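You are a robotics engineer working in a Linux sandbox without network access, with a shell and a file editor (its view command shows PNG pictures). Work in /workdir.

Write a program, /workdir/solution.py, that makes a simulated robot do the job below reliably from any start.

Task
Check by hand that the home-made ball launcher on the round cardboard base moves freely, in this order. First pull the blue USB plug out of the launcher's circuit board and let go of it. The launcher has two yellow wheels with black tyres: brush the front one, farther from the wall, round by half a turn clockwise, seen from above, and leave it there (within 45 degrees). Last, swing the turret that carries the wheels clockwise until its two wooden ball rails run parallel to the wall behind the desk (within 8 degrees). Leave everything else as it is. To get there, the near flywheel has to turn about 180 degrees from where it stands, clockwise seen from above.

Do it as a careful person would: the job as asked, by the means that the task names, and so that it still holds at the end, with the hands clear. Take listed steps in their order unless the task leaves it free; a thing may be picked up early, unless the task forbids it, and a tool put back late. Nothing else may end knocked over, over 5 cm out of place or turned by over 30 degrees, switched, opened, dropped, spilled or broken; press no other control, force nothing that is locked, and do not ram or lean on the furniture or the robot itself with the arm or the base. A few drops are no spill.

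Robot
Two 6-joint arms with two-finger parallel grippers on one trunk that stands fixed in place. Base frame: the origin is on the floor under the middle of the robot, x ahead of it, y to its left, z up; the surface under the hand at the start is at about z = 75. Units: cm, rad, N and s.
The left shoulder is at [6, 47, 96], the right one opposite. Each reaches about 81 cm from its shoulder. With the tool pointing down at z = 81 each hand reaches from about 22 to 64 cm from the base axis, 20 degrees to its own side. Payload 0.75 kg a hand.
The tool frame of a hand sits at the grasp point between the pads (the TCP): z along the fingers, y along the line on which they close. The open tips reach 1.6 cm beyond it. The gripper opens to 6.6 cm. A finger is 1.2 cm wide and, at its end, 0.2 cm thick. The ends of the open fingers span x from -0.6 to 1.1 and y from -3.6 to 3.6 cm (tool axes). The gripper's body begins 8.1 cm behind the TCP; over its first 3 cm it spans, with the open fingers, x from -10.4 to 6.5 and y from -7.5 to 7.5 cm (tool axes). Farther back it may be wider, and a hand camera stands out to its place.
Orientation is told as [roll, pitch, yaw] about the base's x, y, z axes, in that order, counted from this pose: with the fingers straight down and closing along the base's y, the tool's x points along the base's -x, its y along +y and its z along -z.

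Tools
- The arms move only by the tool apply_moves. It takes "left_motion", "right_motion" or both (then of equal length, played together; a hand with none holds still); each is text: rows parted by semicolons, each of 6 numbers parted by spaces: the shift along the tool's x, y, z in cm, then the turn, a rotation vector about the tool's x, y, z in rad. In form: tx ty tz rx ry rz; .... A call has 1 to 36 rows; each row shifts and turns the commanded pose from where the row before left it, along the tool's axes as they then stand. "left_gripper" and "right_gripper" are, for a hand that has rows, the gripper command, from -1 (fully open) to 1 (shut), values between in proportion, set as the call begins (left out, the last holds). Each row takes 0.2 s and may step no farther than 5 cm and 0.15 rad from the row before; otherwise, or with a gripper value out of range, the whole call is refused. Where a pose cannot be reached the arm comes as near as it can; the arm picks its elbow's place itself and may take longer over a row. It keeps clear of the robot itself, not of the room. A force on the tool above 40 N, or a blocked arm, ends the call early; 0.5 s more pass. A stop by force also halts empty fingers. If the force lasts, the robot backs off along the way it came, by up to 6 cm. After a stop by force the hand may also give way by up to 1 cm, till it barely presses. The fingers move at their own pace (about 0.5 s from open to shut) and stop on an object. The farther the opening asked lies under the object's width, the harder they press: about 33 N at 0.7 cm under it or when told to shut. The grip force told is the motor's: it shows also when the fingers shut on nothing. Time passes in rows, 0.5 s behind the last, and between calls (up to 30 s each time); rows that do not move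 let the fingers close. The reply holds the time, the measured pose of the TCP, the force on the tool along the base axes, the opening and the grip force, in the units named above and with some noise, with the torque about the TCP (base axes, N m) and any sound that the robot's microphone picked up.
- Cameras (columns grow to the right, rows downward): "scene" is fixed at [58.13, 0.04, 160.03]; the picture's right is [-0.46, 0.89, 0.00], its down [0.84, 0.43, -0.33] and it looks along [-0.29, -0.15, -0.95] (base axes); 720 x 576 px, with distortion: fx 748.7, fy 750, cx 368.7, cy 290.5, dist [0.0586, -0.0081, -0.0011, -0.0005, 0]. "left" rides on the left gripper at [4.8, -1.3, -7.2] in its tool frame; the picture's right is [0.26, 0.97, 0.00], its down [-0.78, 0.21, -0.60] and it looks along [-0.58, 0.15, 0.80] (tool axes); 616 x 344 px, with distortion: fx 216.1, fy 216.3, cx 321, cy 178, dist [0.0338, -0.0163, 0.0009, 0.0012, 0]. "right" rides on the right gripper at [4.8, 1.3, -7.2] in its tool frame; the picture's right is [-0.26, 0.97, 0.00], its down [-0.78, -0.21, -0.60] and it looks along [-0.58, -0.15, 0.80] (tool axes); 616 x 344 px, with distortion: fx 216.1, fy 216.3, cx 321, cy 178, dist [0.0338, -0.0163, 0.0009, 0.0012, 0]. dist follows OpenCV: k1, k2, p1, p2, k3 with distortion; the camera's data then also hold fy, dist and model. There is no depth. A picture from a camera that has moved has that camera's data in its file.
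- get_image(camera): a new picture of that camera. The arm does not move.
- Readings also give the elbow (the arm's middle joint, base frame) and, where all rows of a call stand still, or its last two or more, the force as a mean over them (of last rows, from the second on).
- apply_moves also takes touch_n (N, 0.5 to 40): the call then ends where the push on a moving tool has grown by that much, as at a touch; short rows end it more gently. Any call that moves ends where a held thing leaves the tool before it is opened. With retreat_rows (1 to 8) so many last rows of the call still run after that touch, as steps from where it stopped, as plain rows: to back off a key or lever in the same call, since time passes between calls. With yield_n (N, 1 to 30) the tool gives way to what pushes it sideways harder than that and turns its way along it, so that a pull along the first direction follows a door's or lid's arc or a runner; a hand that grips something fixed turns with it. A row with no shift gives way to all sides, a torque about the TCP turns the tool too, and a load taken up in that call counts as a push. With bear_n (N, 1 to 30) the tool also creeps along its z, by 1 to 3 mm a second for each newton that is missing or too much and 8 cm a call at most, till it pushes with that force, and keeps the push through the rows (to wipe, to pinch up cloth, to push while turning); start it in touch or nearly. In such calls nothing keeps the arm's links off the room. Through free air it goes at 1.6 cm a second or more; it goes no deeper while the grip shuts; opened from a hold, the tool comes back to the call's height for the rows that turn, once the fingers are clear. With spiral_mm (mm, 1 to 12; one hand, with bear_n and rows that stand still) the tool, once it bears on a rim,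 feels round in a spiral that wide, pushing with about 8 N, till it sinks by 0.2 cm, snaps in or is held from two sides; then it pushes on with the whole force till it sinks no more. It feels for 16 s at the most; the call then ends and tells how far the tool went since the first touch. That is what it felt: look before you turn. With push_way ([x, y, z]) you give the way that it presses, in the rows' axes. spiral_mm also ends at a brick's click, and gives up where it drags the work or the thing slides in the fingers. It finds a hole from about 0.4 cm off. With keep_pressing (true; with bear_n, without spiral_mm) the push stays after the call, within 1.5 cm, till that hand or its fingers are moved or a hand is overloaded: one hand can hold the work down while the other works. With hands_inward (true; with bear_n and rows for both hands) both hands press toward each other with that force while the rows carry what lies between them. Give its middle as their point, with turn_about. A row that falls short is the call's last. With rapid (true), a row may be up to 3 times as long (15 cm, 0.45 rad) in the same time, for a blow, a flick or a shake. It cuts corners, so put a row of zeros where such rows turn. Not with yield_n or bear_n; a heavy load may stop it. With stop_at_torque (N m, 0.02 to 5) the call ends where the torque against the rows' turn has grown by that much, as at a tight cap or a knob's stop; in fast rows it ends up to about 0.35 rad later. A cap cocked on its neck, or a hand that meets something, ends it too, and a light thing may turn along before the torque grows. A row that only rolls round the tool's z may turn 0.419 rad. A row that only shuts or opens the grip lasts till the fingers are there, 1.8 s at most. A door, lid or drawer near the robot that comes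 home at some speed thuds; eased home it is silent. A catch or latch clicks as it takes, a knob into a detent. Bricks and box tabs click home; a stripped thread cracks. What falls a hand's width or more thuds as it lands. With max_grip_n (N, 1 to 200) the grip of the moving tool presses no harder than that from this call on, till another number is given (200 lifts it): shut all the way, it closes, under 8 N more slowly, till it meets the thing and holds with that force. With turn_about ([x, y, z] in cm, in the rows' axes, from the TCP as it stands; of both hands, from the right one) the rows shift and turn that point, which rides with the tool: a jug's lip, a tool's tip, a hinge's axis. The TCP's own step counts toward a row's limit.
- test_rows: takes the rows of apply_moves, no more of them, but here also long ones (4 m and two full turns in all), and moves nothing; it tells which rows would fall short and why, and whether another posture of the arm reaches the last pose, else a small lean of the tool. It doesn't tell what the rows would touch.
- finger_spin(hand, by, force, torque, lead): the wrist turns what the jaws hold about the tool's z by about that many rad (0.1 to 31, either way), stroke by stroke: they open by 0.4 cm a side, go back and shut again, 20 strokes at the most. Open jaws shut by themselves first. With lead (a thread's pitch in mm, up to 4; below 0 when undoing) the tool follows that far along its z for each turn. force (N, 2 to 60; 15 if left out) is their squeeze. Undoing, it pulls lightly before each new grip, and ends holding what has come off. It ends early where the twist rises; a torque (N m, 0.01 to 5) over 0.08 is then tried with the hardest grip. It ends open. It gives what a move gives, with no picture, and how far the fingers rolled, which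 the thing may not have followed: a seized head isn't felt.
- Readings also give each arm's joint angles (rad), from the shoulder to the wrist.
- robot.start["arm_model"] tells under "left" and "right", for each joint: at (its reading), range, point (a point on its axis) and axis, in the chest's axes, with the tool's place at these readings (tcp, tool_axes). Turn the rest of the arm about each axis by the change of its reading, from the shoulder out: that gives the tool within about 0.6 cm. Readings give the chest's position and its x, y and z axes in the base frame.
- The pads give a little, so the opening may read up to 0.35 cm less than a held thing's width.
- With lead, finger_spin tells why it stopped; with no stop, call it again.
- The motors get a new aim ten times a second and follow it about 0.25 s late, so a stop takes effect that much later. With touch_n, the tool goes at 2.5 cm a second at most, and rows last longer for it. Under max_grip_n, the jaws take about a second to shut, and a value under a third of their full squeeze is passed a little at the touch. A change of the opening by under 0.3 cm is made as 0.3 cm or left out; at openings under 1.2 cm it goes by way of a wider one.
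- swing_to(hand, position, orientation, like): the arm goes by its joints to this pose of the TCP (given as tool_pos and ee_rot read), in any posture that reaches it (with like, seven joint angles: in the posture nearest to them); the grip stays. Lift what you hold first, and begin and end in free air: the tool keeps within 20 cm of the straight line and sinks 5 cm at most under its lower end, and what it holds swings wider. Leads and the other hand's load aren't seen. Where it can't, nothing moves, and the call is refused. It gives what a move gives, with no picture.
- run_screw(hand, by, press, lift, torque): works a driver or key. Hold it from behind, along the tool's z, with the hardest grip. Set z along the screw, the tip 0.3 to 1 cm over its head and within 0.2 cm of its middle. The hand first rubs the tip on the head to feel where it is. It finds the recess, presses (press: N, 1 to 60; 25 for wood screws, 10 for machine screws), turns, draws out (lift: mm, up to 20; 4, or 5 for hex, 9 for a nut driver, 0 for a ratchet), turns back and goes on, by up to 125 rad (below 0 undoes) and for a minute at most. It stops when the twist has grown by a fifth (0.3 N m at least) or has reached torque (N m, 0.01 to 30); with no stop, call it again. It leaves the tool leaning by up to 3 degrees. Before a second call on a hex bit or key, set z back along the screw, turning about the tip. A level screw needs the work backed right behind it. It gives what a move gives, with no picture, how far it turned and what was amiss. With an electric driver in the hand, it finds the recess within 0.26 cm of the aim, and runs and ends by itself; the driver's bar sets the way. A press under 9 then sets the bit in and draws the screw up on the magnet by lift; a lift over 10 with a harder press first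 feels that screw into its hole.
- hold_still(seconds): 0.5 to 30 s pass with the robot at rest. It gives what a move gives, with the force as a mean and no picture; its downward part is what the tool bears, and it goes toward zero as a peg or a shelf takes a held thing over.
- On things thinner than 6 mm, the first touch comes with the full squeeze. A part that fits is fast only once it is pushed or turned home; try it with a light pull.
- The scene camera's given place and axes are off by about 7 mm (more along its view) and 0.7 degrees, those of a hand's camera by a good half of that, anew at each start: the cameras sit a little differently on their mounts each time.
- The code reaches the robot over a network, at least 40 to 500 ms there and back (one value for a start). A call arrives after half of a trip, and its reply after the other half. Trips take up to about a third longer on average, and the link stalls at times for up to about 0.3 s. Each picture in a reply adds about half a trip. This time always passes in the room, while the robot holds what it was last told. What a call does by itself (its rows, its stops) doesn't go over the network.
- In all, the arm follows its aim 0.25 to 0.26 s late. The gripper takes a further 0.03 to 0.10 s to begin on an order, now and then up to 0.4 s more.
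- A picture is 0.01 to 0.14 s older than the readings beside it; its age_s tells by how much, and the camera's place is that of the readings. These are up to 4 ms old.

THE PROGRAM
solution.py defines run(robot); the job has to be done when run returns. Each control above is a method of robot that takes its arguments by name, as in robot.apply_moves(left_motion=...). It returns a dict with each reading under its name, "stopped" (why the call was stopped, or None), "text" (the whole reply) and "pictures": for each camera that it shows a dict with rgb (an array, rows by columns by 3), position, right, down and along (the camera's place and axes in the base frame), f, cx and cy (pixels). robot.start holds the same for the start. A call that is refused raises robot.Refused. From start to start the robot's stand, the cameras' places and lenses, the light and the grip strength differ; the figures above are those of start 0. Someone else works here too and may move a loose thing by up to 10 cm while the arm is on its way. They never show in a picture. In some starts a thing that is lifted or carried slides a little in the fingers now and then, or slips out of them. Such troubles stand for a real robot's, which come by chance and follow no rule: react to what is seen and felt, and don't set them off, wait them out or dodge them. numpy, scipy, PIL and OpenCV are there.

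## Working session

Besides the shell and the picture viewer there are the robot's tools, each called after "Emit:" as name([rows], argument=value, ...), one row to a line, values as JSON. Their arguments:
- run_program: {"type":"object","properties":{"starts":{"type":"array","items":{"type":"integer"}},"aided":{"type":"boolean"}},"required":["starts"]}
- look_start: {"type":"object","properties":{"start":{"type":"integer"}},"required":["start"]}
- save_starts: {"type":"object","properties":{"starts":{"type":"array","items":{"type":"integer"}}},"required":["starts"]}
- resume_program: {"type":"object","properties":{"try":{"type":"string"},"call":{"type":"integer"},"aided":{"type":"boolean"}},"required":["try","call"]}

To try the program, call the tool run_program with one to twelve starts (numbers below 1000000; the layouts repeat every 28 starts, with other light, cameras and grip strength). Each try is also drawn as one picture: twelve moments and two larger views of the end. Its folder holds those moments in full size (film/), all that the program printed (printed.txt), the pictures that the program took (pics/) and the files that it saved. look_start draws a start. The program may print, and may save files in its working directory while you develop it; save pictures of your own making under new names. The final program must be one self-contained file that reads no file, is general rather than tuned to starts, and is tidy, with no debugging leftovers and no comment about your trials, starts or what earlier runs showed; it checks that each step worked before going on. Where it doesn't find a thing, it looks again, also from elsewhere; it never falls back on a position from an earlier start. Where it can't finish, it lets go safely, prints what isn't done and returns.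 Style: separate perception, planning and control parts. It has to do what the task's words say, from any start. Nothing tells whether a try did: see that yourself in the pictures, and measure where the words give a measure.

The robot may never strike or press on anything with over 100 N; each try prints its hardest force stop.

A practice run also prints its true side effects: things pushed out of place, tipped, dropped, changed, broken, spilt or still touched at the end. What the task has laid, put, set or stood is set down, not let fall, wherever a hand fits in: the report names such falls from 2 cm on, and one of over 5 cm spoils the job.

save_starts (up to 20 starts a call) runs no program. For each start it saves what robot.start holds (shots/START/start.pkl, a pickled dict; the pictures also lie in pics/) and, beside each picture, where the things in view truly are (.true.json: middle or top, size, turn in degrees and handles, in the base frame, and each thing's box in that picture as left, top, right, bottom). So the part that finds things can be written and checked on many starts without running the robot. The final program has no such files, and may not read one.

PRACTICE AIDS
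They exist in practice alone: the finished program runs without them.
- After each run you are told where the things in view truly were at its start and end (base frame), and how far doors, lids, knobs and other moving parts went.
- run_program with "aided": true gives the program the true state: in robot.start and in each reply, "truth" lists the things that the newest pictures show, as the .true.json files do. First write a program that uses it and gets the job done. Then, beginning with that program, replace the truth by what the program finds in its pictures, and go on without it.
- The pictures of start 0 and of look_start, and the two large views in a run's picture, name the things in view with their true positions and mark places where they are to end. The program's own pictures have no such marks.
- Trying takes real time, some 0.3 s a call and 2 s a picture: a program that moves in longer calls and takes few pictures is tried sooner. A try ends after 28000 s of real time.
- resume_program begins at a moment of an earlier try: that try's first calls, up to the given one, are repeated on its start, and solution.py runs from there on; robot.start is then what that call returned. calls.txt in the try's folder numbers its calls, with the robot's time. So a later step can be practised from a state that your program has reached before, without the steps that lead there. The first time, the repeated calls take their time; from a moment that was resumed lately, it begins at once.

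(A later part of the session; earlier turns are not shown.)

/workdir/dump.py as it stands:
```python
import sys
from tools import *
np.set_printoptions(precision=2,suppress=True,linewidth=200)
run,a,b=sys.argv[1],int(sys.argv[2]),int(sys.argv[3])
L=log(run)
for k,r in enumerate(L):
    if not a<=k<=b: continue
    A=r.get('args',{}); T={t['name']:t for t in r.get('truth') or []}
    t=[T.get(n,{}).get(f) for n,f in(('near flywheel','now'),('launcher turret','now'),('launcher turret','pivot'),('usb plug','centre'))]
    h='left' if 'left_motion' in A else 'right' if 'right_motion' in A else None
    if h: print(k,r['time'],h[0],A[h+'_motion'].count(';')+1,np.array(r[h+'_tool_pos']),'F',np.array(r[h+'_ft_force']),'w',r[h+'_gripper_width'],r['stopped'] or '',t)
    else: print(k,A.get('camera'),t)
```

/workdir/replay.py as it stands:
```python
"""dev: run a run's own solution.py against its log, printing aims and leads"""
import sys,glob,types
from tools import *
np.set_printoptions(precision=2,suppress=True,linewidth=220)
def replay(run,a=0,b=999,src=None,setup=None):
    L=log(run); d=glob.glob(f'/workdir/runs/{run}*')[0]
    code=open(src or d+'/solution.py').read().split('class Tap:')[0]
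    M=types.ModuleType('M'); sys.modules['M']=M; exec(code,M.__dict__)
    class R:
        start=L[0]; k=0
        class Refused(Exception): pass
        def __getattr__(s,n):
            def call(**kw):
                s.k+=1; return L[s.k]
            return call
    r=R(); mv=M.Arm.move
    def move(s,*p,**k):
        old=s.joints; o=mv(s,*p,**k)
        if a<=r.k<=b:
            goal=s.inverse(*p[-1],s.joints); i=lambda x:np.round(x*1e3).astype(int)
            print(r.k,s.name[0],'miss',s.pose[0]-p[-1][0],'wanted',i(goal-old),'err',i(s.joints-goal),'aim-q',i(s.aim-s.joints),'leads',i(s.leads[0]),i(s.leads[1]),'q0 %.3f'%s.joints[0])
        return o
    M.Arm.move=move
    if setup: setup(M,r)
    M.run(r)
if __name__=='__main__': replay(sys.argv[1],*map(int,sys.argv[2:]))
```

```bash
cd /workdir; python dump.py 022_start5 24 122 | cut -c1-220; sed -n 330,360p src/final.py
```

```text
24 right [-0.0, 20.0, [59.6, 7.9, 84.8], [50.3, -0.9, 76.7]]
25 46.7 r 6 [42.9  -1.65 96.25] F [ 9.2 19.8 -4. ] w 6.61  [-0.0, 20.0, [59.6, 7.9, 84.8], [50.3, -0.9, 76.7]]
26 scene [-0.0, 20.0, [59.6, 7.9, 84.8], [50.3, -0.9, 76.7]]
27 49.1 r 8 [44.34 -2.91 84.58] F [-4.  -5.5  5. ] w 3.11  [-0.0, 20.0, [59.6, 7.9, 84.8], [50.3, -0.9, 76.7]]
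28 50.3 r 3 [44.18 -3.13 83.69] F [ -4.2 -12.2   4.8] w 3.11  [-0.0, 20.0, [59.6, 7.9, 84.8], [50.3, -0.9, 76.7]]
29 right [-0.0, 20.0, [59.6, 7.9, 84.8], [50.3, -0.9, 76.7]]
30 52.0 r 5 [46.05 -2.25 80.6 ] F [ -9.5 -15.7   7.2] w 3.11  [-0.0, 20.0, [59.6, 7.9, 84.8], [50.3, -0.9, 76.7]]
31 53.2 r 3 [46.17 -2.13 80.78] F [ -8.8 -16.5   5.6] w 3.11  [-0.0, 20.0, [59.6, 7.9, 84.8], [50.3, -0.9, 76.7]]
32 right [-0.0, 20.0, [59.6, 7.9, 84.8], [50.3, -0.9, 76.7]]
33 57.0 l 15 [41.65 15.97 82.65] F [ 0.3 -2.1  6.1] w 0.0  [-0.0, 20.0, [59.6, 7.9, 84.8], [50.3, -0.9, 76.7]]
34 58.6 l 5 [43.93 15.47 79.83] F [-8.4  9.2  9.2] w 0.0  [-0.0, 20.0, [59.6, 7.9, 84.8], [50.3, -0.9, 76.7]]
35 60.0 l 4 [44.16 15.67 79.99] F [-2.4  0.3 -9.3] w 0.0  [-0.0, 20.0, [59.6, 7.9, 84.8], [50.3, -0.9, 76.7]]
36 scene [-0.0, 20.0, [59.6, 7.9, 84.8], [50.3, -0.9, 76.7]]
37 62.6 l 9 [49.16 14.78 76.32] F [-9.8  8.6  9.6] w 0.0  [-0.0, 20.0, [59.6, 7.9, 84.8], [50.3, -0.9, 76.7]]
38 64.3 l 6 [49.24 15.04 75.92] F [-6.1  6.4 14.6] w 0.0  [-0.0, 20.0, [59.6, 7.9, 84.8], [50.3, -0.9, 76.7]]
39 66.2 l 6 [49.27 15.11 75.85] F [-1.6  2.7 25.2] w 0.0  [-0.0, 20.0, [59.6, 7.9, 84.8], [50.3, -0.9, 76.7]]
40 68.0 l 6 [49.25 15.06 75.82] F [ 4.1 -4.4 26. ] w 0.0  [-0.0, 20.0, [59.6, 7.9, 84.8], [50.3, -0.9, 76.7]]
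41 69.8 l 6 [49.23 15.1  75.8 ] F [ 2.1 -3.3 30.9] w 0.0  [-0.0, 20.0, [59.6, 7.9, 84.8], [50.3, -0.9, 76.7]]
42 71.4 r 5 [43.31 -1.32 83.72] F [ 1.7  1.7 -9.2] w 3.11  [-0.0, 20.0, [59.6, 7.9, 84.8], [50.3, -0.9, 76.7]]
43 right [-0.0, 20.0, [59.6, 7.9, 84.8], [50.3, -0.9, 76.7]]
44 73.1 r 5 [46.   -1.58 80.93] F [ -9.  -13.9   6.3] w 3.11  [-0.0, 20.0, [59.6, 7.9, 84.8], [50.3, -0.9, 76.7]]
45 right [-0.0, 20.0, [59.6, 7.9, 84.8], [50.3, -0.9, 76.7]]
46 74.8 r 5 [49.32 -1.71 78.55] F [-10.9 -17.2   7.4] w 3.11  [-0.0, 20.0, [59.6, 7.9, 84.8], [50.3, -0.9, 76.7]]
47 76.2 r 4 [49.72 -1.65 76.87] F [-10.8 -16.9   8.7] w 3.11  [-0.0, 20.0, [59.6, 7.9, 84.8], [50.3, -0.9, 76.7]]
48 78.0 r 4 [49.79 -1.65 76.84] F [-13.  -19.8   8.6] w 1.23  [0.0, 20.0, [59.6, 7.9, 84.8], [50.4, -0.8, 76.7]]
49 79.7 r 5 [47.05 -1.55 76.53] F [ 10.1  20.2 -12.4] w 1.23  [-3.2, 26.1, [59.6, 7.9, 84.8], [47.6, -0.7, 76.4]]
50 81.2 r 4 [46.96 -1.56 76.6 ] F [  9.9  16.  -11.7] w 3.11  [-3.2, 26.1, [59.6, 7.9, 84.8], [47.4, -0.5, 76.3]]
51 82.8 r 5 [47.   -1.55 79.56] F [ 11.5  18.3 -11.1] w 3.15  [-3.2, 26.1, [59.6, 7.9, 84.8], [47.4, -0.6, 76.3]]
52 84.3 r 4 [43.34 -1.32 83.76] F [ 9.4 17.5 -9.6] w 3.15  [-3.2, 26.1, [59.6, 7.9, 84.8], [47.4, -0.6, 76.3]]
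53 right [-3.2, 26.1, [59.6, 7.9, 84.8], [47.4, -0.6, 76.3]]
54 86.0 r 5 [42.8  -1.66 80.8 ] F [0.6 2.7 4. ] w 3.15  [-3.2, 26.1, [59.6, 7.9, 84.8], [47.4, -0.6, 76.3]]
55 right [-3.2, 26.1, [59.6, 7.9, 84.8], [47.4, -0.6, 76.3]]
56 87.9 l 6 [48.17 15.04 77.27] F [  8.2  -8.9 -13.9] w 0.0  [-3.2, 26.1, [59.6, 7.9, 84.8], [47.4, -0.6, 76.3]]
57 92.5 l 19 [34.82 22.89 98.37] F [  6.9 -13.1  -2.5] w 0.0  [-3.2, 26.1, [59.6, 7.9, 84.8], [47.4, -0.6, 76.3]]
58 95.5 r 12 [42.84 -1.71 96.28] F [-0.4  0.4 -8.3] w 3.15  [-3.2, 26.1, [59.6, 7.9, 84.8], [47.4, -0.6, 76.3]]
59 97.3 r 6 [49.31  1.32 96.76] F [-12.7 -18.    0.9] w 6.61  [-3.2, 26.1, [59.6, 7.9, 84.8], [47.4, -0.6, 76.3]]
60 right [-3.2, 26.1, [59.6, 7.9, 84.8], [47.4, -0.6, 76.3]]
61 98.9 r 4 [49.78  0.73 96.87] F [13.  20.8 -4.2] w 6.61  [-3.2, 26.1, [59.6, 7.9, 84.8], [47.4, -0.6, 76.3]]
62 right [-3.2, 26.1, [59.6, 7.9, 84.8], [47.4, -0.6, 76.3]]
63 101.5 r 8 [55.52  2.77 95.33] F [-17.9 -20.3  -2.9] w 0.0  [-3.2, 26.1, [59.6, 7.9, 84.8], [47.4, -0.6, 76.3]]
64 102.9 r 4 [55.23  2.92 93.8 ] F [25.  27.8  1.6] w 0.0  [-3.2, 26.1, [59.6, 7.9, 84.8], [47.4, -0.6, 76.3]]
65 103.7 r 1 [55.27  2.94 93.92] F [12.6 14.7 -2.2] w 0.0  [-3.2, 26.1, [59.6, 7.9, 84.8], [47.4, -0.6, 76.3]]
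66 105.3 r 4 [55.47  2.83 93.82] F [-21.4 -24.2  -5.2] w 0.0 stopped in row 4 (right hand): the force on the tool passed its limit at 40 N (the readings are from after the stop); the commanded pose is now the measured on
67 106.7 r 4 [55.09  2.99 94.2 ] F [-11.5 -15.2  -6.3] w 0.0  [-3.2, 26.1, [59.6, 7.9, 84.8], [47.4, -0.6, 76.3]]
68 110.5 r 16 [ 35.98 -15.01  99.24] F [ 4.3 13.8 -2.7] w 0.0  [-3.2, 26.1, [59.6, 7.9, 84.8], [47.4, -0.6, 76.3]]
69 113.4 r 11 [49.62  0.55 96.89] F [-11.6 -19.   -0.4] w 6.61  [-3.2, 26.1, [59.6, 7.9, 84.8], [47.4, -0.6, 76.3]]
70 right [-3.2, 26.1, [59.6, 7.9, 84.8], [47.4, -0.6, 76.3]]
71 116.0 r 8 [55.03  3.25 95.43] F [-17.6 -17.8  -2.6] w 0.0  [-3.2, 26.1, [59.6, 7.9, 84.8], [47.4, -0.6, 76.3]]
72 117.2 r 3 [55.07  3.26 92.87] F [22.7 25.2  0.6] w 0.0  [-3.2, 26.1, [59.6, 7.9, 84.8], [47.4, -0.6, 76.3]]
73 118.6 r 4 [55.37  2.82 94.36] F [ 7.7  8.6 -5.3] w 0.0  [-3.2, 26.1, [59.6, 7.9, 84.8], [47.4, -0.6, 76.3]]
74 120.2 r 4 [55.34  3.07 93.59] F [22.9 24.4  1.2] w 0.0  [-3.2, 26.1, [59.6, 7.9, 84.8], [47.4, -0.6, 76.3]]
75 122.0 r 6 [55.13  2.86 92.51] F [11.7 12.5 11.1] w 0.0  [-2.8, 26.1, [59.6, 7.9, 84.8], [47.4, -0.6, 76.3]]
76 124.0 r 7 [54.38  1.83 92.48] F [21.1 24.   7.5] w 0.0  [-37.8, 26.1, [59.6, 7.9, 84.8], [47.4, -0.6, 76.3]]
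77 125.4 r 4 [54.34  1.88 94.78] F [-6.2 -7.2 -8.6] w 0.0  [-39.2, 26.1, [59.6, 7.9, 84.8], [47.4, -0.6, 76.3]]
78 127.6 r 8 [50.14  0.44 96.8 ] F [13.9 20.5 -3.3] w 6.54  [-39.2, 26.1, [59.6, 7.9, 84.8], [47.4, -0.6, 76.3]]
79 right [-39.2, 26.1, [59.6, 7.9, 84.8], [47.4, -0.6, 76.3]]
80 130.5 r 9 [55.16  2.91 96.14] F [-19.4 -20.8  -4.5] w 0.0  [-39.2, 26.1, [59.6, 7.9, 84.8], [47.4, -0.6, 76.3]]
81 132.4 r 4 [55.04  3.06 94.27] F [-22.  -24.3  -5.3] w 0.0 stopped in row 4 (right hand): the force on the tool passed its limit at 40 N (the readings are from after the stop); the commanded pose is now the measured on
82 133.7 r 3 [55.14  3.03 95.23] F [-20.9 -23.1  -4.8] w 0.0  [-39.2, 26.1, [59.6, 7.9, 84.8], [47.4, -0.6, 76.3]]
83 137.1 r 14 [ 36.98 -14.58  99.31] F [ 5.4 14.3 -3.2] w 0.0  [-39.2, 26.1, [59.6, 7.9, 84.8], [47.4, -0.6, 76.3]]
84 140.0 r 10 [49.7   0.68 96.84] F [-10.9 -16.3   1.3] w 6.61  [-39.2, 26.1, [59.6, 7.9, 84.8], [47.4, -0.6, 76.3]]
85 right [-39.2, 26.1, [59.6, 7.9, 84.8], [47.4, -0.6, 76.3]]
86 142.1 r 6 [54.98  3.25 95.54] F [-22.3 -23.3  -4.4] w 0.0  [-39.2, 26.1, [59.6, 7.9, 84.8], [47.4, -0.6, 76.3]]
87 143.7 r 5 [55.33  3.07 93.43] F [6.8 7.6 7. ] w 0.0  [-39.2, 26.1, [59.6, 7.9, 84.8], [47.4, -0.6, 76.3]]
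88 145.1 r 3 [55.17  2.95 94.72] F [-3.2 -3.9 -8.3] w 0.0  [-39.2, 26.1, [59.6, 7.9, 84.8], [47.4, -0.6, 76.3]]
89 146.1 r 2 [55.27  2.83 94.09] F [24.1 27.5  2.2] w 0.0  [-39.2, 26.1, [59.6, 7.9, 84.8], [47.4, -0.6, 76.3]]
90 147.3 r 3 [55.33  3.09 93.42] F [23.9 25.7  2.2] w 0.0  [-39.2, 26.1, [59.6, 7.9, 84.8], [47.4, -0.6, 76.3]]
91 149.1 r 6 [55.08  2.91 92.52] F [-20.6 -24.1   0.1] w 0.0  [-40.3, 26.0, [59.6, 7.9, 84.8], [47.4, -0.6, 76.3]]
92 151.1 r 7 [54.25  1.76 92.52] F [22.  22.7  7.7] w 0.0  [-78.4, 26.3, [59.6, 7.9, 84.8], [47.4, -0.6, 76.3]]
93 152.5 r 4 [54.23  1.84 94.15] F [-1.7 -2.7 -7.9] w 0.0  [-78.8, 26.3, [59.6, 7.9, 84.8], [47.4, -0.6, 76.3]]
94 154.8 r 8 [49.94  0.72 97.06] F [14.2 20.6 -3.4] w 6.61  [-78.8, 26.3, [59.6, 7.9, 84.8], [47.4, -0.6, 76.3]]
95 right [-78.8, 26.3, [59.6, 7.9, 84.8], [47.4, -0.6, 76.3]]
96 157.3 r 8 [55.11  2.86 95.42] F [-22.5 -23.8  -4.5] w 0.0  [-78.8, 26.3, [59.6, 7.9, 84.8], [47.4, -0.6, 76.3]]
97 158.6 r 3 [55.1   2.8  94.29] F [11.7 11.2 -0.9] w 0.0  [-78.8, 26.3, [59.6, 7.9, 84.8], [47.4, -0.6, 76.3]]
98 159.8 r 3 [55.2   3.04 93.2 ] F [23.9 25.3  2.8] w 0.0  [-78.8, 26.3, [59.6, 7.9, 84.8], [47.4, -0.6, 76.3]]
99 161.5 r 6 [55.01  2.98 92.49] F [17.1 19.8 12.5] w 0.0  [-79.4, 26.1, [59.6, 7.9, 84.8], [47.4, -0.6, 76.3]]
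100 163.6 r 7 [54.28  1.93 92.49] F [21.6 22.1  7.6] w 0.0  [-115.9, 26.1, [59.6, 7.9, 84.8], [47.4, -0.6, 76.3]]
101 165.0 r 4 [54.23  2.14 94.63] F [-1.9 -2.6 -8.5] w 0.0  [-117.0, 26.0, [59.6, 7.9, 84.8], [47.4, -0.6, 76.3]]
102 167.2 r 8 [49.79  0.46 96.97] F [11.4 16.6 -2.7] w 6.58  [-117.0, 26.0, [59.6, 7.9, 84.8], [47.4, -0.6, 76.3]]
103 right [-117.0, 26.0, [59.6, 7.9, 84.8], [47.4, -0.6, 76.3]]
104 170.2 r 9 [54.89  3.24 95.49] F [-21.4 -23.6  -4.1] w 0.0  [-117.0, 26.0, [59.6, 7.9, 84.8], [47.4, -0.6, 76.3]]
105 171.8 r 3 [55.07  2.95 94.27] F [-14.1 -15.3  -3.9] w 0.0 stopped in row 3 (right hand): the force on the tool passed its limit at 40 N (the readings are from after the stop); the commanded pose is now the measured o
106 173.0 r 3 [55.25  2.94 95.96] F [-16.6 -20.2  -2.7] w 0.0  [-117.0, 26.0, [59.6, 7.9, 84.8], [47.4, -0.6, 76.3]]
107 176.9 r 16 [ 37.13 -14.39 100.43] F [ 5.7 15.1 -1.6] w 0.0  [-117.0, 26.0, [59.6, 7.9, 84.8], [47.4, -0.6, 76.3]]
108 179.8 r 11 [50.05  0.77 97.03] F [-11.2 -19.2  -0.5] w 6.61  [-117.0, 26.0, [59.6, 7.9, 84.8], [47.4, -0.6, 76.3]]
109 right [-117.0, 26.0, [59.6, 7.9, 84.8], [47.4, -0.6, 76.3]]
110 182.4 r 8 [54.92  3.04 95.29] F [-21.4 -22.   -4. ] w 0.0  [-117.0, 26.0, [59.6, 7.9, 84.8], [47.4, -0.6, 76.3]]
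111 183.6 r 3 [55.49  3.   94.  ] F [21.4 24.9  2.6] w 0.0  [-117.0, 26.0, [59.6, 7.9, 84.8], [47.4, -0.6, 76.3]]
112 185.0 r 3 [55.44  2.81 93.11] F [-21.  -22.6  -5.7] w 0.0 stopped in row 3 (right hand): the force on the tool passed its limit at 40 N (the readings are from after the stop); the commanded pose is now the measured o
113 186.6 r 5 [55.3   3.02 95.42] F [-16.8 -20.2  -3.4] w 0.0  [-117.0, 26.0, [59.6, 7.9, 84.8], [47.4, -0.6, 76.3]]
114 190.4 r 16 [ 36.78 -14.38  99.38] F [ 5.4 14.5 -2. ] w 0.0  [-117.0, 26.0, [59.6, 7.9, 84.8], [47.4, -0.6, 76.3]]
115 193.3 r 11 [49.96  0.94 97.04] F [-12.1 -19.1  -0.7] w 6.61  [-117.0, 26.0, [59.6, 7.9, 84.8], [47.4, -0.6, 76.3]]
116 right [-117.0, 26.0, [59.6, 7.9, 84.8], [47.4, -0.6, 76.3]]
117 196.3 r 9 [54.72  3.03 95.3 ] F [-22.3 -24.7  -6. ] w 0.0  [-117.0, 26.0, [59.6, 7.9, 84.8], [47.4, -0.6, 76.3]]
118 197.6 r 3 [55.46  2.97 92.68] F [-3.4 -3.6  3. ] w 0.0  [-117.0, 26.0, [59.6, 7.9, 84.8], [47.4, -0.6, 76.3]]
119 199.0 r 4 [54.94  2.27 93.62] F [26.7 28.1  2.2] w 0.0  [-134.1, 25.7, [59.6, 7.9, 84.8], [47.4, -0.6, 76.3]]
120 200.2 r 3 [55.74  3.79 96.64] F [1.4 0.5 3.7] w 0.0  [-134.1, 25.7, [59.6, 7.9, 84.8], [47.4, -0.6, 76.3]]
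121 201.6 r 4 [55.21  2.96 95.5 ] F [4.  4.  2.9] w 0.0  [-134.1, 25.7, [59.6, 7.9, 84.8], [47.4, -0.6, 76.3]]
122 205.5 r 16 [ 37.19 -14.63  99.5 ] F [ 4.7 14.9 -2.5] w 0.0  [-134.1, 25.7, [59.6, 7.9, 84.8], [47.4, -0.6, 76.3]]
            return None

        def misfit(x):
            errors = [x[:6] / JOINT_OFFSET_SPREAD, x[9:10], x[10:] / 0.12]
            for (shot, *rims), slack in zip(seen, x[10:].reshape(-1, 3)):
                view = arm.view(shot, x[:6])
                for rim, place in zip(rims, (0, turn(x[9] * UP) @ WHEEL_TO_WHEEL)):
                    if rim:
                        middle = x[6:9] + slack + place
                        radii = np.linalg.norm(view.on_level(rim.edge, middle[2]) - middle, axis=1)
                        errors.append(np.arcsinh((radii - RIM_RADIUS) / 0.08) * 0.7)
            return np.concatenate(errors)

        x = least_squares(misfit, np.r_[offsets, centre, line or 0, np.zeros(3 * len(seen))],
                          x_scale="jac", max_nfev=40).x
        offsets, centre, line = x[:6], x[6:9], None if line is None else x[9]
    return (offsets, centre, line) if line is not None and abs(x[10:]).max() < 0.4 else None


# ------------------------------------------------------------------------------------------
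# Planning
# ------------------------------------------------------------------------------------------

STROKE_RADIUS = 2.35


def attitude(tilt, yaw=0.0, spin=np.pi):
    """Tool axes with the fingers tilted forward from straight down; the usual spin puts the
    camera on top."""
    return turn(yaw * UP) @ turn([0, -tilt, 0]) @ np.diag([-1.0, 1.0, -1.0]) @ turn(spin * UP)
```

```bash
cd /workdir; python replay.py 022_start5 56 125 | cut -c1-240
```

```text
56 l miss [-0.12  0.09 -0.63] wanted [ 15 -73  43  44 -20 -34] err [ 0 13 -3  0 -1 -8] aim-q [  3 -32  11   3   0  -5] leads [ -3 -19  -8   3   0 -13] [ 4 15  8  4 11 -6] q0 0.855
57 l miss [0.01 0.12 0.02] wanted [ 146 -966  563  446  -91 -559] err [-3 -4  1  6 -3 -5] aim-q [  0 -15   7  -2   3  -8] leads [ -3 -15  -9  -2   3  -8] [ 4 16  7  1 13 -4] q0 0.998
58 r miss [-0.04  0.01  0.33] wanted [ -13 -326   53  114   -2 -336] err [-1 -8  1  8 -4  1] aim-q [  0 -29  -2  -6  -3   4] leads [  0 -29  -2  -9  -7   4] [ 6 13 14 -6 -1  7] q0 1.148
59 r miss [-0.15  0.01 -0.33] wanted [-123  106 -211   77 -212 -286] err [ 1  2  2  9  1 -7] aim-q [ -1  11  -4 -15  -7  11] leads [ -1 -30  -4 -15  -7  10] [  6  11  12 -14  -1  11] q0 1.026
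61 r miss [ 0.09  0.02 -0.21] wanted [-13 -16  23 -19 -15  16] err [-1  6 -6  5  1 -8] aim-q [  0 -36  18 -20  -8  19] leads [  0 -36  -2 -20  -8  14] [  6   8  18 -17  -2  19] q0 1.012
63 r miss [ 0.21 -0.12 -0.12] wanted [ -178   379  -856   949   373 -1152] err [ -1  15 -25 -10  13  13] aim-q [  1  -7  23  -7 -15   1] leads [  1 -44  23 -15 -15   1] [  7  -7  31  -7 -15  12] q0 0.833
64 r miss [-0.14  0.03 -0.41] wanted [  1 -34 104   3 -71   0] err [  2  10 -11  -1  12  -2] aim-q [  4 -54  42  -5 -27   2] leads [  1 -54  29 -15 -27   1] [  7 -12  42  -5 -21  12] q0 0.836
65 r miss [-0.1   0.08 -0.26] wanted [ -2 -10  11   1 -12   2] err [  2   8 -10  -1   8   5] aim-q [ -2 -62  52  -4 -35   7] leads [ -2 -62  34 -14 -35  -2] [  5 -16  52  -4 -25   7] q0 0.836
Could not turn the front wheel: the right hand was stopped (stopped in row 4 (right hand): the force on the tool passed its limit at 40 N (the readings are from after the stop); the commanded pose is now the measured one).
67 r miss [-0.22  0.04 -1.23] wanted [   1   26 -109   15   83  -20] err [  4 -26  92 -14 -60   6] aim-q [  1  10 -59  10  36  -8] leads [ -2 -62  34 -14 -35  -2] [  5 -16  52  -4 -25   7] q0 0.838
68 r miss [-0.94 -0.58  0.15] wanted [  281  -961  1672 -1308  -288  1673] err [  3 -46  56 -42 -32  41] aim-q [ -5 -17  -4  28  -3 -35] leads [ -5 -17  -4  17  -9 -35] [  4   7   6  28  -3 -23] q0 1.122
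69 r miss [-0.23 -0.09 -0.17] wanted [-111  649 -960  411    5 -562] err [  0  -9  19  -1 -13  -4] aim-q [ -4  15 -23  29  10 -31] leads [ -4 -12 -23  17  -2 -31] [  4  15  -4  29  10 -21] q0 1.011
71 r miss [-0.2   0.29 -0.02] wanted [ -176   394  -880   953   389 -1153] err [ -1  -3   6  22  -9 -27] aim-q [ -4  18 -29   7  19  -4] leads [ -4 -11 -29   6   2  -7] [ 4 18 -7  7 19 -4] q0 0.834
72 r miss [-0.22  0.24 -1.46] wanted [  1 -17  73 -28 -50  40] err [  1  10  24  11 -23 -10] aim-q [  3 -21 -30  -5  25   6] leads [ -4 -21 -41  -5  25  -2] [  4  13 -30   1  30   6] q0 0.836
73 r miss [ 0.06 -0.11  0.16] wanted [ -1 -10 -24 -11  23  10] err [-2 -4  3  0  1  2] aim-q [ -2 -17 -44  -5  30   4] leads [ -4 -17 -44  -5  25  -3] [  4  15 -32   1  30   4] q0 0.833
74 r miss [-0.02  0.15  0.64] wanted [  2  -5  58  -7 -51  10] err [  3   3 -24  -5  15   2] aim-q [  1 -20  -8   0  10   2] leads [ -5 -20 -32   0  10  -4] [ 1 14 -8  3 22  2] q0 0.838
76 r miss [ 0.22 -0.07  0.02] wanted [   1 -107  207  -17  -97   29] err [ -3   7 -15   3   8  -3] aim-q [ 4 -8 16 -1  4  4] leads [ -5 -20 -32   0  10  -4] [ 1 14 -8  3 22  2] q0 0.836
77 r miss [0.06 0.04 0.3 ] wanted [  0  -4 -59  10  61 -17] err [  0   4 -17   1  12   1] aim-q [  1 -24 -14   3  10  -5] leads [ -5 -20 -32   0  10  -4] [ 1 14 -8  3 22  2] q0 0.836
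78 r miss [ 0.31 -0.23 -0.3 ] wanted [ 177 -258  600 -931 -258 1116] err [-4  9 -5 -8  8 12] aim-q [  5 -29  -3   7  14 -10] leads [ -4 -29 -29   7  10 -10] [  5   9  -3   7  22 -10] q0 1.009
80 r miss [-0.01 -0.06  0.6 ] wanted [ -173   366  -837   958   358 -1166] err [ -2  -3 -13   7  12 -14] aim-q [ -2  12 -16   1  10   4] leads [ -2 -27 -16   1   4  -3] [ 5 12  4  4 10  4] q0 0.834
Could not turn the front wheel: the right hand was stopped (stopped in row 4 (right hand): the force on the tool passed its limit at 40 N (the readings are from after the stop); the commanded pose is now the measured one).
82 r miss [-0.06  0.08 -0.26] wanted [ -2  16 -70   0  49  -7] err [ 0  0  8  5 -7 -9] aim-q [ -2  12 -24   0  16   6] leads [ -2 -27 -16   1   4  -3] [ 5 12  4  4 10  4] q0 0.836
83 r miss [ 0.05 -0.19  0.22] wanted [  282  -977  1737 -1324  -334  1683] err [ -1  -6   8 -21   6  38] aim-q [ -1 -22  -4  22  -3 -34] leads [ -2 -22 -20  14  -3 -34] [  5  15  -4  22   7 -22] q0 1.117
84 r miss [ 0.02 -0.01 -0.26] wanted [-103  606 -908  388  -31 -555] err [ 0  5  0 -3  1 -9] aim-q [ -2  10 -20  25   6 -25] leads [ -2 -24 -20  16  -3 -25] [  5  10  -4  25   7 -18] q0 1.014
86 r miss [-0.34  0.36  0.14] wanted [ -180   376  -853   957   369 -1151] err [  2 -20  37  19 -28 -16] aim-q [ -3  31 -57   5  34  -9] leads [ -3 -14 -57   5  11  -9] [  5  31 -23   6  34  -9] q0 0.836
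87 r miss [ 0.02  0.19 -0.79] wanted [ -2   2  39 -26 -29  29] err [  0  11   4   7 -15 -14] aim-q [ -3  20 -27  -1  26   6] leads [ -3 -19 -59  -1  26  -2] [  5  20 -27   3  41   6] q0 0.834
88 r miss [-0.07 -0.    0.48] wanted [  0 -11  -4  -7  15  14] err [  2   7 -31   0  27   2] aim-q [  3 -26 -28  -1  14   4] leads [ -3 -26 -28  -1  12  -3] [  5  16 -11   3  14   4] q0 0.836
89 r miss [-0.01 -0.13 -0.21] wanted [ -2  -7  31   0 -27  -2] err [-1 -5 15  1 -6  4] aim-q [ -2 -21 -26   3  18  -6] leads [ -3 -21 -36  -1  17  -6] [  5  19 -26   3  18   2] q0 0.833
90 r miss [-0.02  0.23  0.5 ] wanted [  1  -3  45  -7 -45   9] err [  2   1 -16   4   5  -2] aim-q [  3 -23 -11  -5  12   4] leads [ -3 -23 -28  -5  12  -6] [  5  18 -11   1  15   4] q0 0.836
92 r miss [ 0.12 -0.06  0.09] wanted [   1 -110  212  -17 -100   28] err [ -1  -7  15  -7 -17   5] aim-q [  6   3 -16   4  32  -1] leads [ -3 -23 -28  -5  12  -6] [  5  18 -11   1  15   4] q0 0.836
93 r miss [-0.06  0.11 -0.42] wanted [  0  -6 -55  11  60 -17] err [ 2  6  1 -2 -4  0] aim-q [  3 -29 -29   3  19  -6] leads [ -3 -23 -28  -5  12  -6] [  5  18 -11   1  15   4] q0 0.838
94 r miss [ 0.09  0.11 -0.08] wanted [ 174 -243  548 -925 -215 1115] err [  4  10  -9 -19  11  19] aim-q [  1 -33  -2  13   5 -15] leads [ -5 -33 -23  10  12 -15] [  1  13  -2  13  15 -15] q0 1.016
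96 r miss [ 0.01 -0.09  0.02] wanted [ -180   359  -820   969   349 -1172] err [ -5 -12  21  17 -12 -16] aim-q [  0  25 -44  -3  27   1] leads [  0 -27 -44  -3  18  -7] [  4  25 -12   2  27   1] q0 0.831
97 r miss [-0.01 -0.2   0.02] wanted [  5  -4  50 -23 -42  29] err [-2 -3  2  3  7 -5] aim-q [  6 -24 -15  -6  11   6] leads [  1 -24 -46  -6  11  -4] [  6  26 -15   1  24   6] q0 0.834
98 r miss [0.01 0.1  0.3 ] wanted [  2  -4  54 -10 -56  17] err [ 2  0 -7 -3  2 -1] aim-q [  4 -24  -7  -3   9   6] leads [  0 -24 -42  -3   9  -4] [ 4 26 -7  2 23  6] q0 0.838
100 r miss [0.12 0.02 0.01] wanted [   0 -102  197  -16  -92   26] err [ 0  1  0 -7 -7  9] aim-q [ 4 -6  2  6 18 -2] leads [  0 -24 -42  -3   9  -4] [ 4 26 -7  2 23  6] q0 0.840
101 r miss [0.01 0.21 0.09] wanted [  0  -7 -54  11  59 -18] err [  3   7 -14  -4   4   6] aim-q [  1 -30 -28   7  19 -10] leads [  0 -24 -42  -3   9  -4] [ 4 26 -7  2 23  6] q0 0.843
102 r miss [ 0.09 -0.13 -0.19] wanted [ 172 -248  563 -917 -211 1104] err [  1   6   1 -18  10  25] aim-q [  3 -29  -8  15  13 -19] leads [  0 -29 -42  11   9 -19] [  3  23  -8  15  23 -17] q0 1.016
104 r miss [-0.27  0.28 -0.09] wanted [ -179   368  -839   971   351 -1183] err [  1  -5  12  17  -9 -14] aim-q [ -1  29 -54  -1  32  -5] leads [ -1 -27 -54  -1  13 -10] [  2  29 -14   3  32  -5] q0 0.838
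Could not turn the front wheel: the right hand was stopped (stopped in row 3 (right hand): the force on the tool passed its limit at 40 N (the readings are from after the stop); the commanded pose is now the measured one).
106 r miss [0.08 0.01 0.53] wanted [ -1  21 -83   4  58 -10] err [  1  22 -60  -4  37  -9] aim-q [-3  7  6  7 -5 -1] leads [ -1 -27 -54  -1  13 -10] [  2  29 -14   3  32  -5] q0 0.838
107 r miss [0.3 0.1 1.4] wanted [  283  -997  1798 -1313  -370  1683] err [  3 -13  -9 -31  22  24] aim-q [ -4 -14  -5  30  -9 -29] leads [ -4 -14 -50  18  -9 -29] [  1  35  -5  30  21 -22] q0 1.124
108 r miss [0.42 0.07 0.04] wanted [-109  616 -893  396  -49 -541] err [ -1  17 -30   5  20  -9] aim-q [ -3  18 -20  25   1 -21] leads [ -3 -22 -20  16  -9 -21] [  2  18  10  25  21 -18] q0 1.014
110 r miss [-0.36  0.05 -0.19] wanted [ -180   376  -848   951   360 -1155] err [  2 -12  26   9  -4 -11] aim-q [ -5  30 -46  16  25 -10] leads [ -5 -16 -46  12  -7 -12] [  1  30  -3  16  25 -10] q0 0.836
111 r miss [ 0.18  0.02 -0.28] wanted [ -2  -9  57 -15 -56  24] err [ -5   7  -5  13  -6 -22] aim-q [  0 -24   3  -2  -1  12] leads [  0 -24 -43  -2  -1  -1] [ 3 26  3  9 27 12] q0 0.829
Could not turn the front wheel: the right hand was stopped (stopped in row 3 (right hand): the force on the tool passed its limit at 40 N (the readings are from after the stop); the commanded pose is now the measured one).
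113 r miss [-0.02  0.07  0.04] wanted [   1   32 -141   14  104  -26] err [ -1  10 -21   9  11   1] aim-q [  4  17 -22   1  16  -3] leads [  0 -24 -43  -2  -1  -1] [ 3 26  3  9 27 12] q0 0.833
114 r miss [0.02 0.03 0.35] wanted [  289 -1005  1800 -1329  -364  1679] err [  0  -7   9 -36  -1  49] aim-q [  0 -17  -6  34   0 -37] leads [  0 -17 -47  27   0 -37] [  3  30  -6  34  28 -26] q0 1.122
115 r miss [ 0.12  0.25 -0.04] wanted [-110  612 -916  404  -28 -572] err [  2  14 -24  10  13 -11] aim-q [ -2  16 -24  24  16 -26] leads [ -2 -23 -24  22   0 -26] [  2  16   6  24  28 -20] q0 1.014
117 r miss [-0.56  0.14 -0.17] wanted [ -179   366  -827   941   359 -1144] err [  1 -32  64  21 -28 -16] aim-q [ -4  48 -88   3  56  -9] leads [ -4  -8 -88   3  14 -12] [  1  48 -27  12  56  -9] q0 0.836
118 r miss [ 0.19  0.05 -1.49] wanted [ -1  13  13 -28 -29  29] err [ -4  27  -8   8  -9 -15] aim-q [  0  21 -18  -5  23   6] leads [  0 -21 -84  -5  23  -4] [  3  21 -18   8  60   6] q0 0.831
119 r miss [-0.35 -0.66 -0.63] wanted [  4 -27   8  -8   9  15] err [-1 -3 11 -4 35  4] aim-q [  4 -18 -29  -1  25   2] leads [  0 -18 -89  -1   5  -6] [  4  22 -29  10  25   2] q0 0.834
120 r miss [0.48 0.82 2.36] wanted [  1   3 -11   4 -35  -4] err [ -1   1 -53  12 -19  -7] aim-q [  4  21 -36  -2  24   1] leads [  1 -19 -36  -6  24   1] [ 4 21 -3 -2 34  6] q0 0.834
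Could not turn the front wheel: the right hand does not get to where it is needed.
121 r miss [-0.09  0.06  0.06] wanted [  1  18 -24  -5  76  -6] err [  1 -15  29  -2 -19   1] aim-q [  3  36 -65  -5  53   1] leads [  1 -19 -36  -6  24   1] [ 4 21 -3 -2 34  6] q0 0.836
122 r miss [ 0.17 -0.19  0.47] wanted [  280  -968  1726 -1320  -328  1676] err [  3  -2   7 -41  23  45] aim-q [ -2 -16 -10  35   0 -39] leads [ -2 -16 -39  19   0 -39] [  3  22 -10  35  23 -21] q0 1.119
Not done: turn the front wheel, swing the turret.
```

```bash
cd /workdir; for r in 021_start0 022_start1 022_start2 022_start3; do echo == $r; grep -E "HEARD|grip|plug|hold" runs/$r/printed.txt | head -9 | cut -c1-200; done; python dump.py 022_start2 44 56 | cut -c1-200; ls runs/022_start5 runs/022_start5/film; cat tools.py
```

```text
== 021_start0
28 plug [45.59 -7.85 76.13] [ -3.31  -6.02 -14.65] true [-0.0, 20.0, [54.6, 2.9, 84.8], None, [45.3, -5.9, 76.7]]
35 hold True -2.08 [45.53 10.93 75.59] [0.9, 1.3, 32.4]
39 plug [45.54 -7.7  76.13] [ -3.36  -5.87 -14.65] true [-0.0, 20.0, [54.6, 2.9, 84.8], None, [45.3, -5.9, 76.7]]
42 grip 1.25 [44.83 -7.68 76.53] [-6.3, -8.7, 9.4]
43 HEARD pop
44 grip 3.12 [42.   -7.86 76.33] [6.7, 9.1, -9.5]
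49 plug [42.46 -7.29 76.13] [ -6.44  -5.45 -14.65] true [-0.0, 20.0, [54.6, 2.9, 84.8], None, [42.4, -5.4, 76.3]]
102 grip 2.03 [ 51.09 -10.28  87.95] [-3.2, -3.8, 3.4]
104 grip 3.98 [47.54 -8.42 87.56] [-7.1, -10.2, 1.9]
== 022_start1
31 plug [ -3.19  -5.72 -14.65] true [20.0, [59.6, 2.9, 84.8]] [50.3, -5.9, 76.7]
38 hold 22.21 [ -2.09  10.15 -15.39] [-1.2, 3.3, 31.9]
43 plug [ -3.28  -5.77 -14.65] true [20.0, [59.6, 2.9, 84.8]] [50.3, -5.9, 76.7]
46 grip 1.22 [49.43 -5.73 77.15] [-6.2, -7.6, 6.0]
47 HEARD pop
48 grip 3.13 [46.71 -5.66 76.7 ] [1.1, 1.3, 0.2]
53 plug [ -6.52  -5.39 -14.65] true [19.9, [59.6, 2.9, 84.8]] [47.4, -5.5, 76.3]
102 grip 1.97 [55.93 -8.54 88.49] [-10.3, -8.8, 3.3]
104 grip 3.98 [52.38 -6.75 88.51] [-0.7, -0.6, -0.5]
== 022_start2
31 plug [ -3.11  -6.   -14.65] true [20.3, [59.6, 7.9, 84.8]] [50.3, -0.9, 76.7]
38 hold 20.58 [ -1.97  10.25 -15.4 ] [-1.5, 0.1, 30.6]
42 plug [ -3.19  -6.08 -14.65] true [20.3, [59.6, 7.9, 84.8]] [50.3, -0.9, 76.7]
47 grip 1.23 [47.92 -1.06 76.12] [10.1, 19.1, -3.0]
48 HEARD pop
49 grip 3.14 [45.2  -1.23 76.01] [7.9, 17.4, -10.9]
55 plug [ -6.4   -6.49 -14.65] true [20.2, [59.3, 7.7, 84.8]] [47.4, -1.3, 76.3]
139 grip 1.99 [53.96 -3.52 87.3 ] [-0.3, -0.8, 4.8]
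141 grip 3.98 [50.47 -2.35 87.24] [-5.8, -8.6, 1.9]
== 022_start3
31 plug [ -3.15  -6.01 -14.65] true [20.0, [54.6, 2.9, 84.8]] [45.3, -5.9, 76.7]
39 hold 20.72 [ -1.89  10.11 -15.4 ] [0.2, 3.3, 31.3]
43 plug [ -3.1   -6.07 -14.65] true [20.0, [54.6, 2.9, 84.8]] [45.3, -5.9, 76.7]
46 grip 1.26 [44.21 -6.11 76.42] [-7.0, -9.3, 8.5]
47 HEARD pop
48 grip 3.11 [41.55 -6.05 76.22] [-0.5, -1.3, 0.1]
53 plug [ -6.3   -6.12 -14.65] true [20.0, [54.6, 2.9, 84.8]] [42.4, -5.9, 76.3]
108 grip 1.99 [49.92 -8.35 87.55] [-0.7, -0.7, -0.5]
110 grip 3.98 [47.29 -6.86 87.6 ] [-1.0, -2.1, 0.2]
44 82.5 r 3 [48.12  0.15 76.89] F [-12.4 -19.9  10.6] w 3.05  [-3.5, 20.3, [59.6, 7.9, 84.8], [50.3, -0.9, 76.7]]
45 83.7 r 2 [48.13  0.17 76.87] F [3.9 6.3 4. ] w 3.11  [-3.5, 20.3, [59.6, 7.9, 84.8], [50.3, -0.9, 76.7]]
46 84.9 r 2 [48.12  0.1  76.9 ] F [11.1 20.4 -9.3] w 3.11  [-3.5, 20.3, [59.6, 7.9, 84.8], [50.3, -0.9, 76.7]]
47 86.9 r 4 [48.04  0.02 76.82] F [10.1 19.1 -3. ] w 1.23  [-3.5, 20.2, [59.6, 7.9, 84.8], [50.3, -0.9, 76.7]]
48 88.5 r 4 [45.63 -0.17 76.61] F [11.4 16.3 -2.4] w 1.23  [-3.4, 20.2, [59.3, 7.7, 84.8], [47.9, -1.1, 76.5]]
49 90.3 r 4 [45.27 -0.15 76.58] F [  7.9  17.4 -10.9] w 3.14  [-3.4, 20.2, [59.3, 7.7, 84.8], [47.3, -1.2, 76.3]]
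50 91.9 r 4 [44.96 -0.4  78.98] F [ 10.3  18.2 -11.8] w 3.14  [-3.4, 20.2, [59.3, 7.7, 84.8], [47.4, -1.3, 76.3]]
51 93.7 r 5 [41.55  0.08 82.84] F [10.2 17.8 -9.7] w 3.14  [-3.4, 20.2, [59.3, 7.7, 84.8], [47.4, -1.3, 76.3]]
52 95.1 r 3 [41.69  0.12 83.63] F [ 4.2 13.  -8.9] w 3.14  [-3.4, 20.2, [59.3, 7.7, 84.8], [47.4, -1.3, 76.3]]
53 right [-3.4, 20.2, [59.3, 7.7, 84.8], [47.4, -1.3, 76.3]]
54 97.3 r 5 [41.2  -0.54 80.35] F [1.3 4.3 5.1] w 3.14  [-3.4, 20.2, [59.3, 7.7, 84.8], [47.4, -1.3, 76.3]]
55 right [-3.4, 20.2, [59.3, 7.7, 84.8], [47.4, -1.3, 76.3]]
56 99.7 l 6 [48.69 14.68 77.59] F [  8.7  -7.5 -13.8] w 0.0  [-3.4, 20.2, [59.4, 7.7, 84.8], [47.4, -1.3, 76.3]]
runs/022_start5:
calls.txt
film
film.png
log.pkl
pics
printed.txt
solution.py

runs/022_start5/film:
00_0s.png
01_20s.png
02_34s.png
03_47s.png
04_59s.png
05_71s.png
06_84s.png
07_105s.png
08_128s.png
09_155s.png
10_182s.png
11_206s.png
import cv2, numpy as np, json, pickle
def load(s): return pickle.load(open(f'/workdir/shots/{s}/start.pkl','rb'))
def truth(s):
    d={}
    for c in ('left','right','scene'):
        for t in json.load(open(f'/workdir/shots/{s}/pics/000_{c}.true.json'))['things']:
            d[t['name']]=t
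    return d
def montage(ims,cols,path):
    h=max(i.shape[0] for i in ims); w=max(i.shape[1] for i in ims)
    rows=(len(ims)+cols-1)//cols
    M=np.zeros((rows*h,cols*w,3),np.uint8)
    for k,i in enumerate(ims):
        M[k//cols*h:k//cols*h+i.shape[0],k%cols*w:k%cols*w+i.shape[1]]=i
    cv2.imwrite(path,M[:,:,::-1])
import glob
def sheet(run,cam='right',sel=None,k=1.4,cols=2,crop=None,out='v/a.png'):
    fs=sorted(glob.glob(f'/workdir/runs/{run}*/pics/*{cam}.png'))
    if sel is not None: fs=[fs[i] for i in sel if -len(fs)<=i<len(fs)]
    ims=[]
    for f in fs:
        i=cv2.imread(f)[:,:,::-1]
        if crop: i=i[crop[1]:crop[3],crop[0]:crop[2]]
        i=cv2.resize(i,None,fx=k,fy=k,interpolation=cv2.INTER_CUBIC).copy()
        cv2.putText(i,f.split('/')[-1][:3],(3,18),0,.6,(255,255,0),2); ims.append(i)
    montage(ims,cols,out)
def log(run): return pickle.load(open(sorted(glob.glob(f'/workdir/runs/{run}*/log.pkl'))[0],'rb'))
def camR(p): return np.array([p['right'],p['down'],p['along']])
def camK(p): return np.array([[p['f'],0,p['cx']],[0,p['fy'],p['cy']],[0,0,1.]])
def proj(p,X):
    X=np.atleast_2d(np.array(X,float)); c=(X-p['position'])@camR(p).T
    return cv2.projectPoints(c,np.zeros(3),np.zeros(3),camK(p),np.array(p['dist'],float))[0][:,0]
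def jac(m,q):
    from lib1 import fk,Rot
    P,O=fk(m,q);J=[]
    for i in(0,1,3,4,5,6):
        d=np.zeros(7);d[i]=1e-5;P1,O1=fk(m,q+d);J.append(np.r_[(P1-P)/100,Rot.from_matrix(O1@O.T).as_rotvec()]/1e-5)
    return np.array(J).T
def taus(run,h,t0,t1,s=0):
    am=load(s)['arm_model'][h];prev=None
    for r in log(run):
        if 'time' in r and h+'_joint angles' in r:
            q=np.array(r[h+'_joint angles'])
            if t0<=r['time']<=t1: print(r['time'],'dq',np.round(np.delete(q-prev,2)*1e3),'tau',np.round(jac(am,q).T@np.r_[r[h+'_ft_force'],r[h+'_wrist_torque']],2))
            prev=q
    print('per N of Fx',np.round(jac(am,q)[0],2),'Fz',np.round(jac(am,q)[2],2))
```

```bash
cd /workdir; python dump.py 022_start2 0 44 | cut -c1-170; cat runs/022_start2/printed.txt | head -8 | cut -c1-200
```

```text
0 None [-0.0, 20.0, [59.6, 7.9, 84.8], [50.3, -0.9, 76.7]]
1 8.0 l 36 [ 28.88  20.1  103.32] F [  2.8 -13.1   0.3] w 6.61  [-0.0, 20.0, [59.6, 7.9, 84.8], [50.3, -0.9, 76.7]]
2 10.6 l 9 [ 28.96  20.14 103.31] F [  1.8 -13.1   0.8] w 6.61  [-0.0, 20.0, [59.6, 7.9, 84.8], [50.3, -0.9, 76.7]]
3 18.8 r 36 [ 28.92 -20.11 103.24] F [ 2.9 13.8  0.1] w 6.61  [-0.0, 20.0, [59.6, 7.9, 84.8], [50.3, -0.9, 76.7]]
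4 21.3 r 9 [ 28.99 -20.16 103.35] F [ 1.2 14.8  0.2] w 6.61  [-0.0, 20.0, [59.6, 7.9, 84.8], [50.3, -0.9, 76.7]]
5 scene [-0.0, 20.0, [59.6, 7.9, 84.8], [50.3, -0.9, 76.7]]
6 scene [-0.0, 20.0, [59.6, 7.9, 84.8], [50.3, -0.9, 76.7]]
7 25.1 l 10 [43.64 13.45 96.59] F [-8.8 10.9  2.7] w 6.61  [-0.0, 20.0, [59.6, 7.9, 84.8], [50.3, -0.9, 76.7]]
8 left [-0.0, 20.0, [59.6, 7.9, 84.8], [50.3, -0.9, 76.7]]
9 28.0 l 9 [ 47.58   8.18 104.78] F [-10.9  13.9  -4.4] w 6.61  [-0.0, 20.0, [59.6, 7.9, 84.8], [50.3, -0.9, 76.7]]
10 left [-0.0, 20.0, [59.6, 7.9, 84.8], [50.3, -0.9, 76.7]]
11 30.7 l 7 [44.6   5.21 97.23] F [-6.2 14.1  0.5] w 6.61  [-0.0, 20.0, [59.6, 7.9, 84.8], [50.3, -0.9, 76.7]]
12 left [-0.0, 20.0, [59.6, 7.9, 84.8], [50.3, -0.9, 76.7]]
13 33.5 l 8 [50.6   6.97 95.26] F [-9.4  9.1  2.8] w 6.61  [-0.0, 20.0, [59.6, 7.9, 84.8], [50.3, -0.9, 76.7]]
14 left [-0.0, 20.0, [59.6, 7.9, 84.8], [50.3, -0.9, 76.7]]
15 38.4 l 13 [37.6  21.7  99.27] F [  6.7 -13.1  -2.4] w 6.61  [-0.0, 20.0, [59.6, 7.9, 84.8], [50.3, -0.9, 76.7]]
16 scene [-0.0, 20.0, [59.6, 7.9, 84.8], [50.3, -0.9, 76.7]]
17 41.8 r 11 [43.59 -4.67 96.38] F [ -7.  -11.7   3.7] w 6.61  [-0.0, 20.0, [59.6, 7.9, 84.8], [50.3, -0.9, 76.7]]
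18 right [-0.0, 20.0, [59.6, 7.9, 84.8], [50.3, -0.9, 76.7]]
19 44.6 r 8 [ 47.54   0.16 104.83] F [-12.6 -19.6  -5.2] w 6.61  [-0.0, 20.0, [59.6, 7.9, 84.8], [50.3, -0.9, 76.7]]
20 right [-0.0, 20.0, [59.6, 7.9, 84.8], [50.3, -0.9, 76.7]]
21 47.2 r 7 [44.57  3.27 97.15] F [ -8.1 -21.9  -1.3] w 6.61  [-0.0, 20.0, [59.6, 7.9, 84.8], [50.3, -0.9, 76.7]]
22 right [-0.0, 20.0, [59.6, 7.9, 84.8], [50.3, -0.9, 76.7]]
23 50.1 r 8 [50.56  1.22 93.67] F [ 1.3  4.3 -0.4] w 6.61  [-0.0, 20.0, [59.6, 7.9, 84.8], [50.3, -0.9, 76.7]]
24 right [-0.0, 20.0, [59.6, 7.9, 84.8], [50.3, -0.9, 76.7]]
25 53.8 r 6 [41.59  0.   95.09] F [ 9.8 20.  -4.7] w 6.61  [-3.5, 20.3, [59.6, 7.9, 84.8], [50.3, -0.9, 76.7]]
26 scene [-3.5, 20.3, [59.6, 7.9, 84.8], [50.3, -0.9, 76.7]]
27 56.5 r 7 [42.59 -1.29 84.08] F [-0.7  2.2  5. ] w 3.11  [-3.5, 20.3, [59.6, 7.9, 84.8], [50.3, -0.9, 76.7]]
28 58.1 r 4 [42.64 -1.42 83.65] F [ -7.4 -15.7   4.7] w 3.11  [-3.5, 20.3, [59.6, 7.9, 84.8], [50.3, -0.9, 76.7]]
29 right [-3.5, 20.3, [59.6, 7.9, 84.8], [50.3, -0.9, 76.7]]
30 60.1 r 4 [44.47 -0.31 80.32] F [ -8.4 -15.3   7.7] w 3.11  [-3.5, 20.3, [59.6, 7.9, 84.8], [50.3, -0.9, 76.7]]
31 right [-3.5, 20.3, [59.6, 7.9, 84.8], [50.3, -0.9, 76.7]]
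32 64.5 l 15 [42.4  15.51 83.47] F [ 2.4 -3.9  6.4] w 0.0  [-3.5, 20.3, [59.6, 7.9, 84.8], [50.3, -0.9, 76.7]]
33 66.2 l 5 [44.8  14.99 80.35] F [-8.2  8.2  7.5] w 0.0  [-3.5, 20.3, [59.6, 7.9, 84.8], [50.3, -0.9, 76.7]]
34 scene [-3.5, 20.3, [59.6, 7.9, 84.8], [50.3, -0.9, 76.7]]
35 69.1 l 8 [49.68 14.37 76.71] F [-8.5  7.9  8.6] w 0.0  [-3.5, 20.3, [59.6, 7.9, 84.8], [50.3, -0.9, 76.7]]
36 71.0 l 6 [49.78 14.55 76.4 ] F [-5.8  3.7 14.6] w 0.0  [-3.5, 20.3, [59.6, 7.9, 84.8], [50.3, -0.9, 76.7]]
37 73.1 l 6 [49.81 14.62 76.4 ] F [ 0.6  1.9 23.7] w 0.0  [-3.5, 20.3, [59.6, 7.9, 84.8], [50.3, -0.9, 76.7]]
38 75.1 l 6 [49.83 14.65 76.38] F [-1.5  0.1 30.6] w 0.0  [-3.5, 20.3, [59.6, 7.9, 84.8], [50.3, -0.9, 76.7]]
39 76.9 r 5 [41.79  0.18 83.35] F [-0.2 -2.8 -8.4] w 3.11  [-3.5, 20.3, [59.6, 7.9, 84.8], [50.3, -0.9, 76.7]]
40 right [-3.5, 20.3, [59.6, 7.9, 84.8], [50.3, -0.9, 76.7]]
41 79.1 r 5 [44.61  0.21 80.86] F [ -9.7 -16.7   7. ] w 3.11  [-3.5, 20.3, [59.6, 7.9, 84.8], [50.3, -0.9, 76.7]]
42 right [-3.5, 20.3, [59.6, 7.9, 84.8], [50.3, -0.9, 76.7]]
43 81.2 r 4 [47.75  0.08 78.41] F [-11.6 -16.9   7.7] w 3.11  [-3.5, 20.3, [59.6, 7.9, 84.8], [50.3, -0.9, 76.7]]
44 82.5 r 3 [48.12  0.15 76.89] F [-12.4 -19.9  10.6] w 3.05  [-3.5, 20.3, [59.6, 7.9, 84.8], [50.3, -0.9, 76.7]]
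14 fit left [-0.66  0.14 -0.15] [0.01 0.78 0.55 0.73 1.01 0.29] [52.37  4.99 89.99] 19.94
24 fit right [ 0.33 -0.07 -0.3 ] [-0.01  0.5   0.64  0.26  1.92 -0.73] [51.93  4.98 90.2 ] 19.78
24 wall 0.58
31 plug [ -3.11  -6.   -14.65] true [20.3, [59.6, 7.9, 84.8]] [50.3, -0.9, 76.7]
38 hold 20.58 [ -1.97  10.25 -15.4 ] [-1.5, 0.1, 30.6]
42 plug [ -3.19  -6.08 -14.65] true [20.3, [59.6, 7.9, 84.8]] [50.3, -0.9, 76.7]
47 grip 1.23 [47.92 -1.06 76.12] [10.1, 19.1, -3.0]
48 HEARD pop
```

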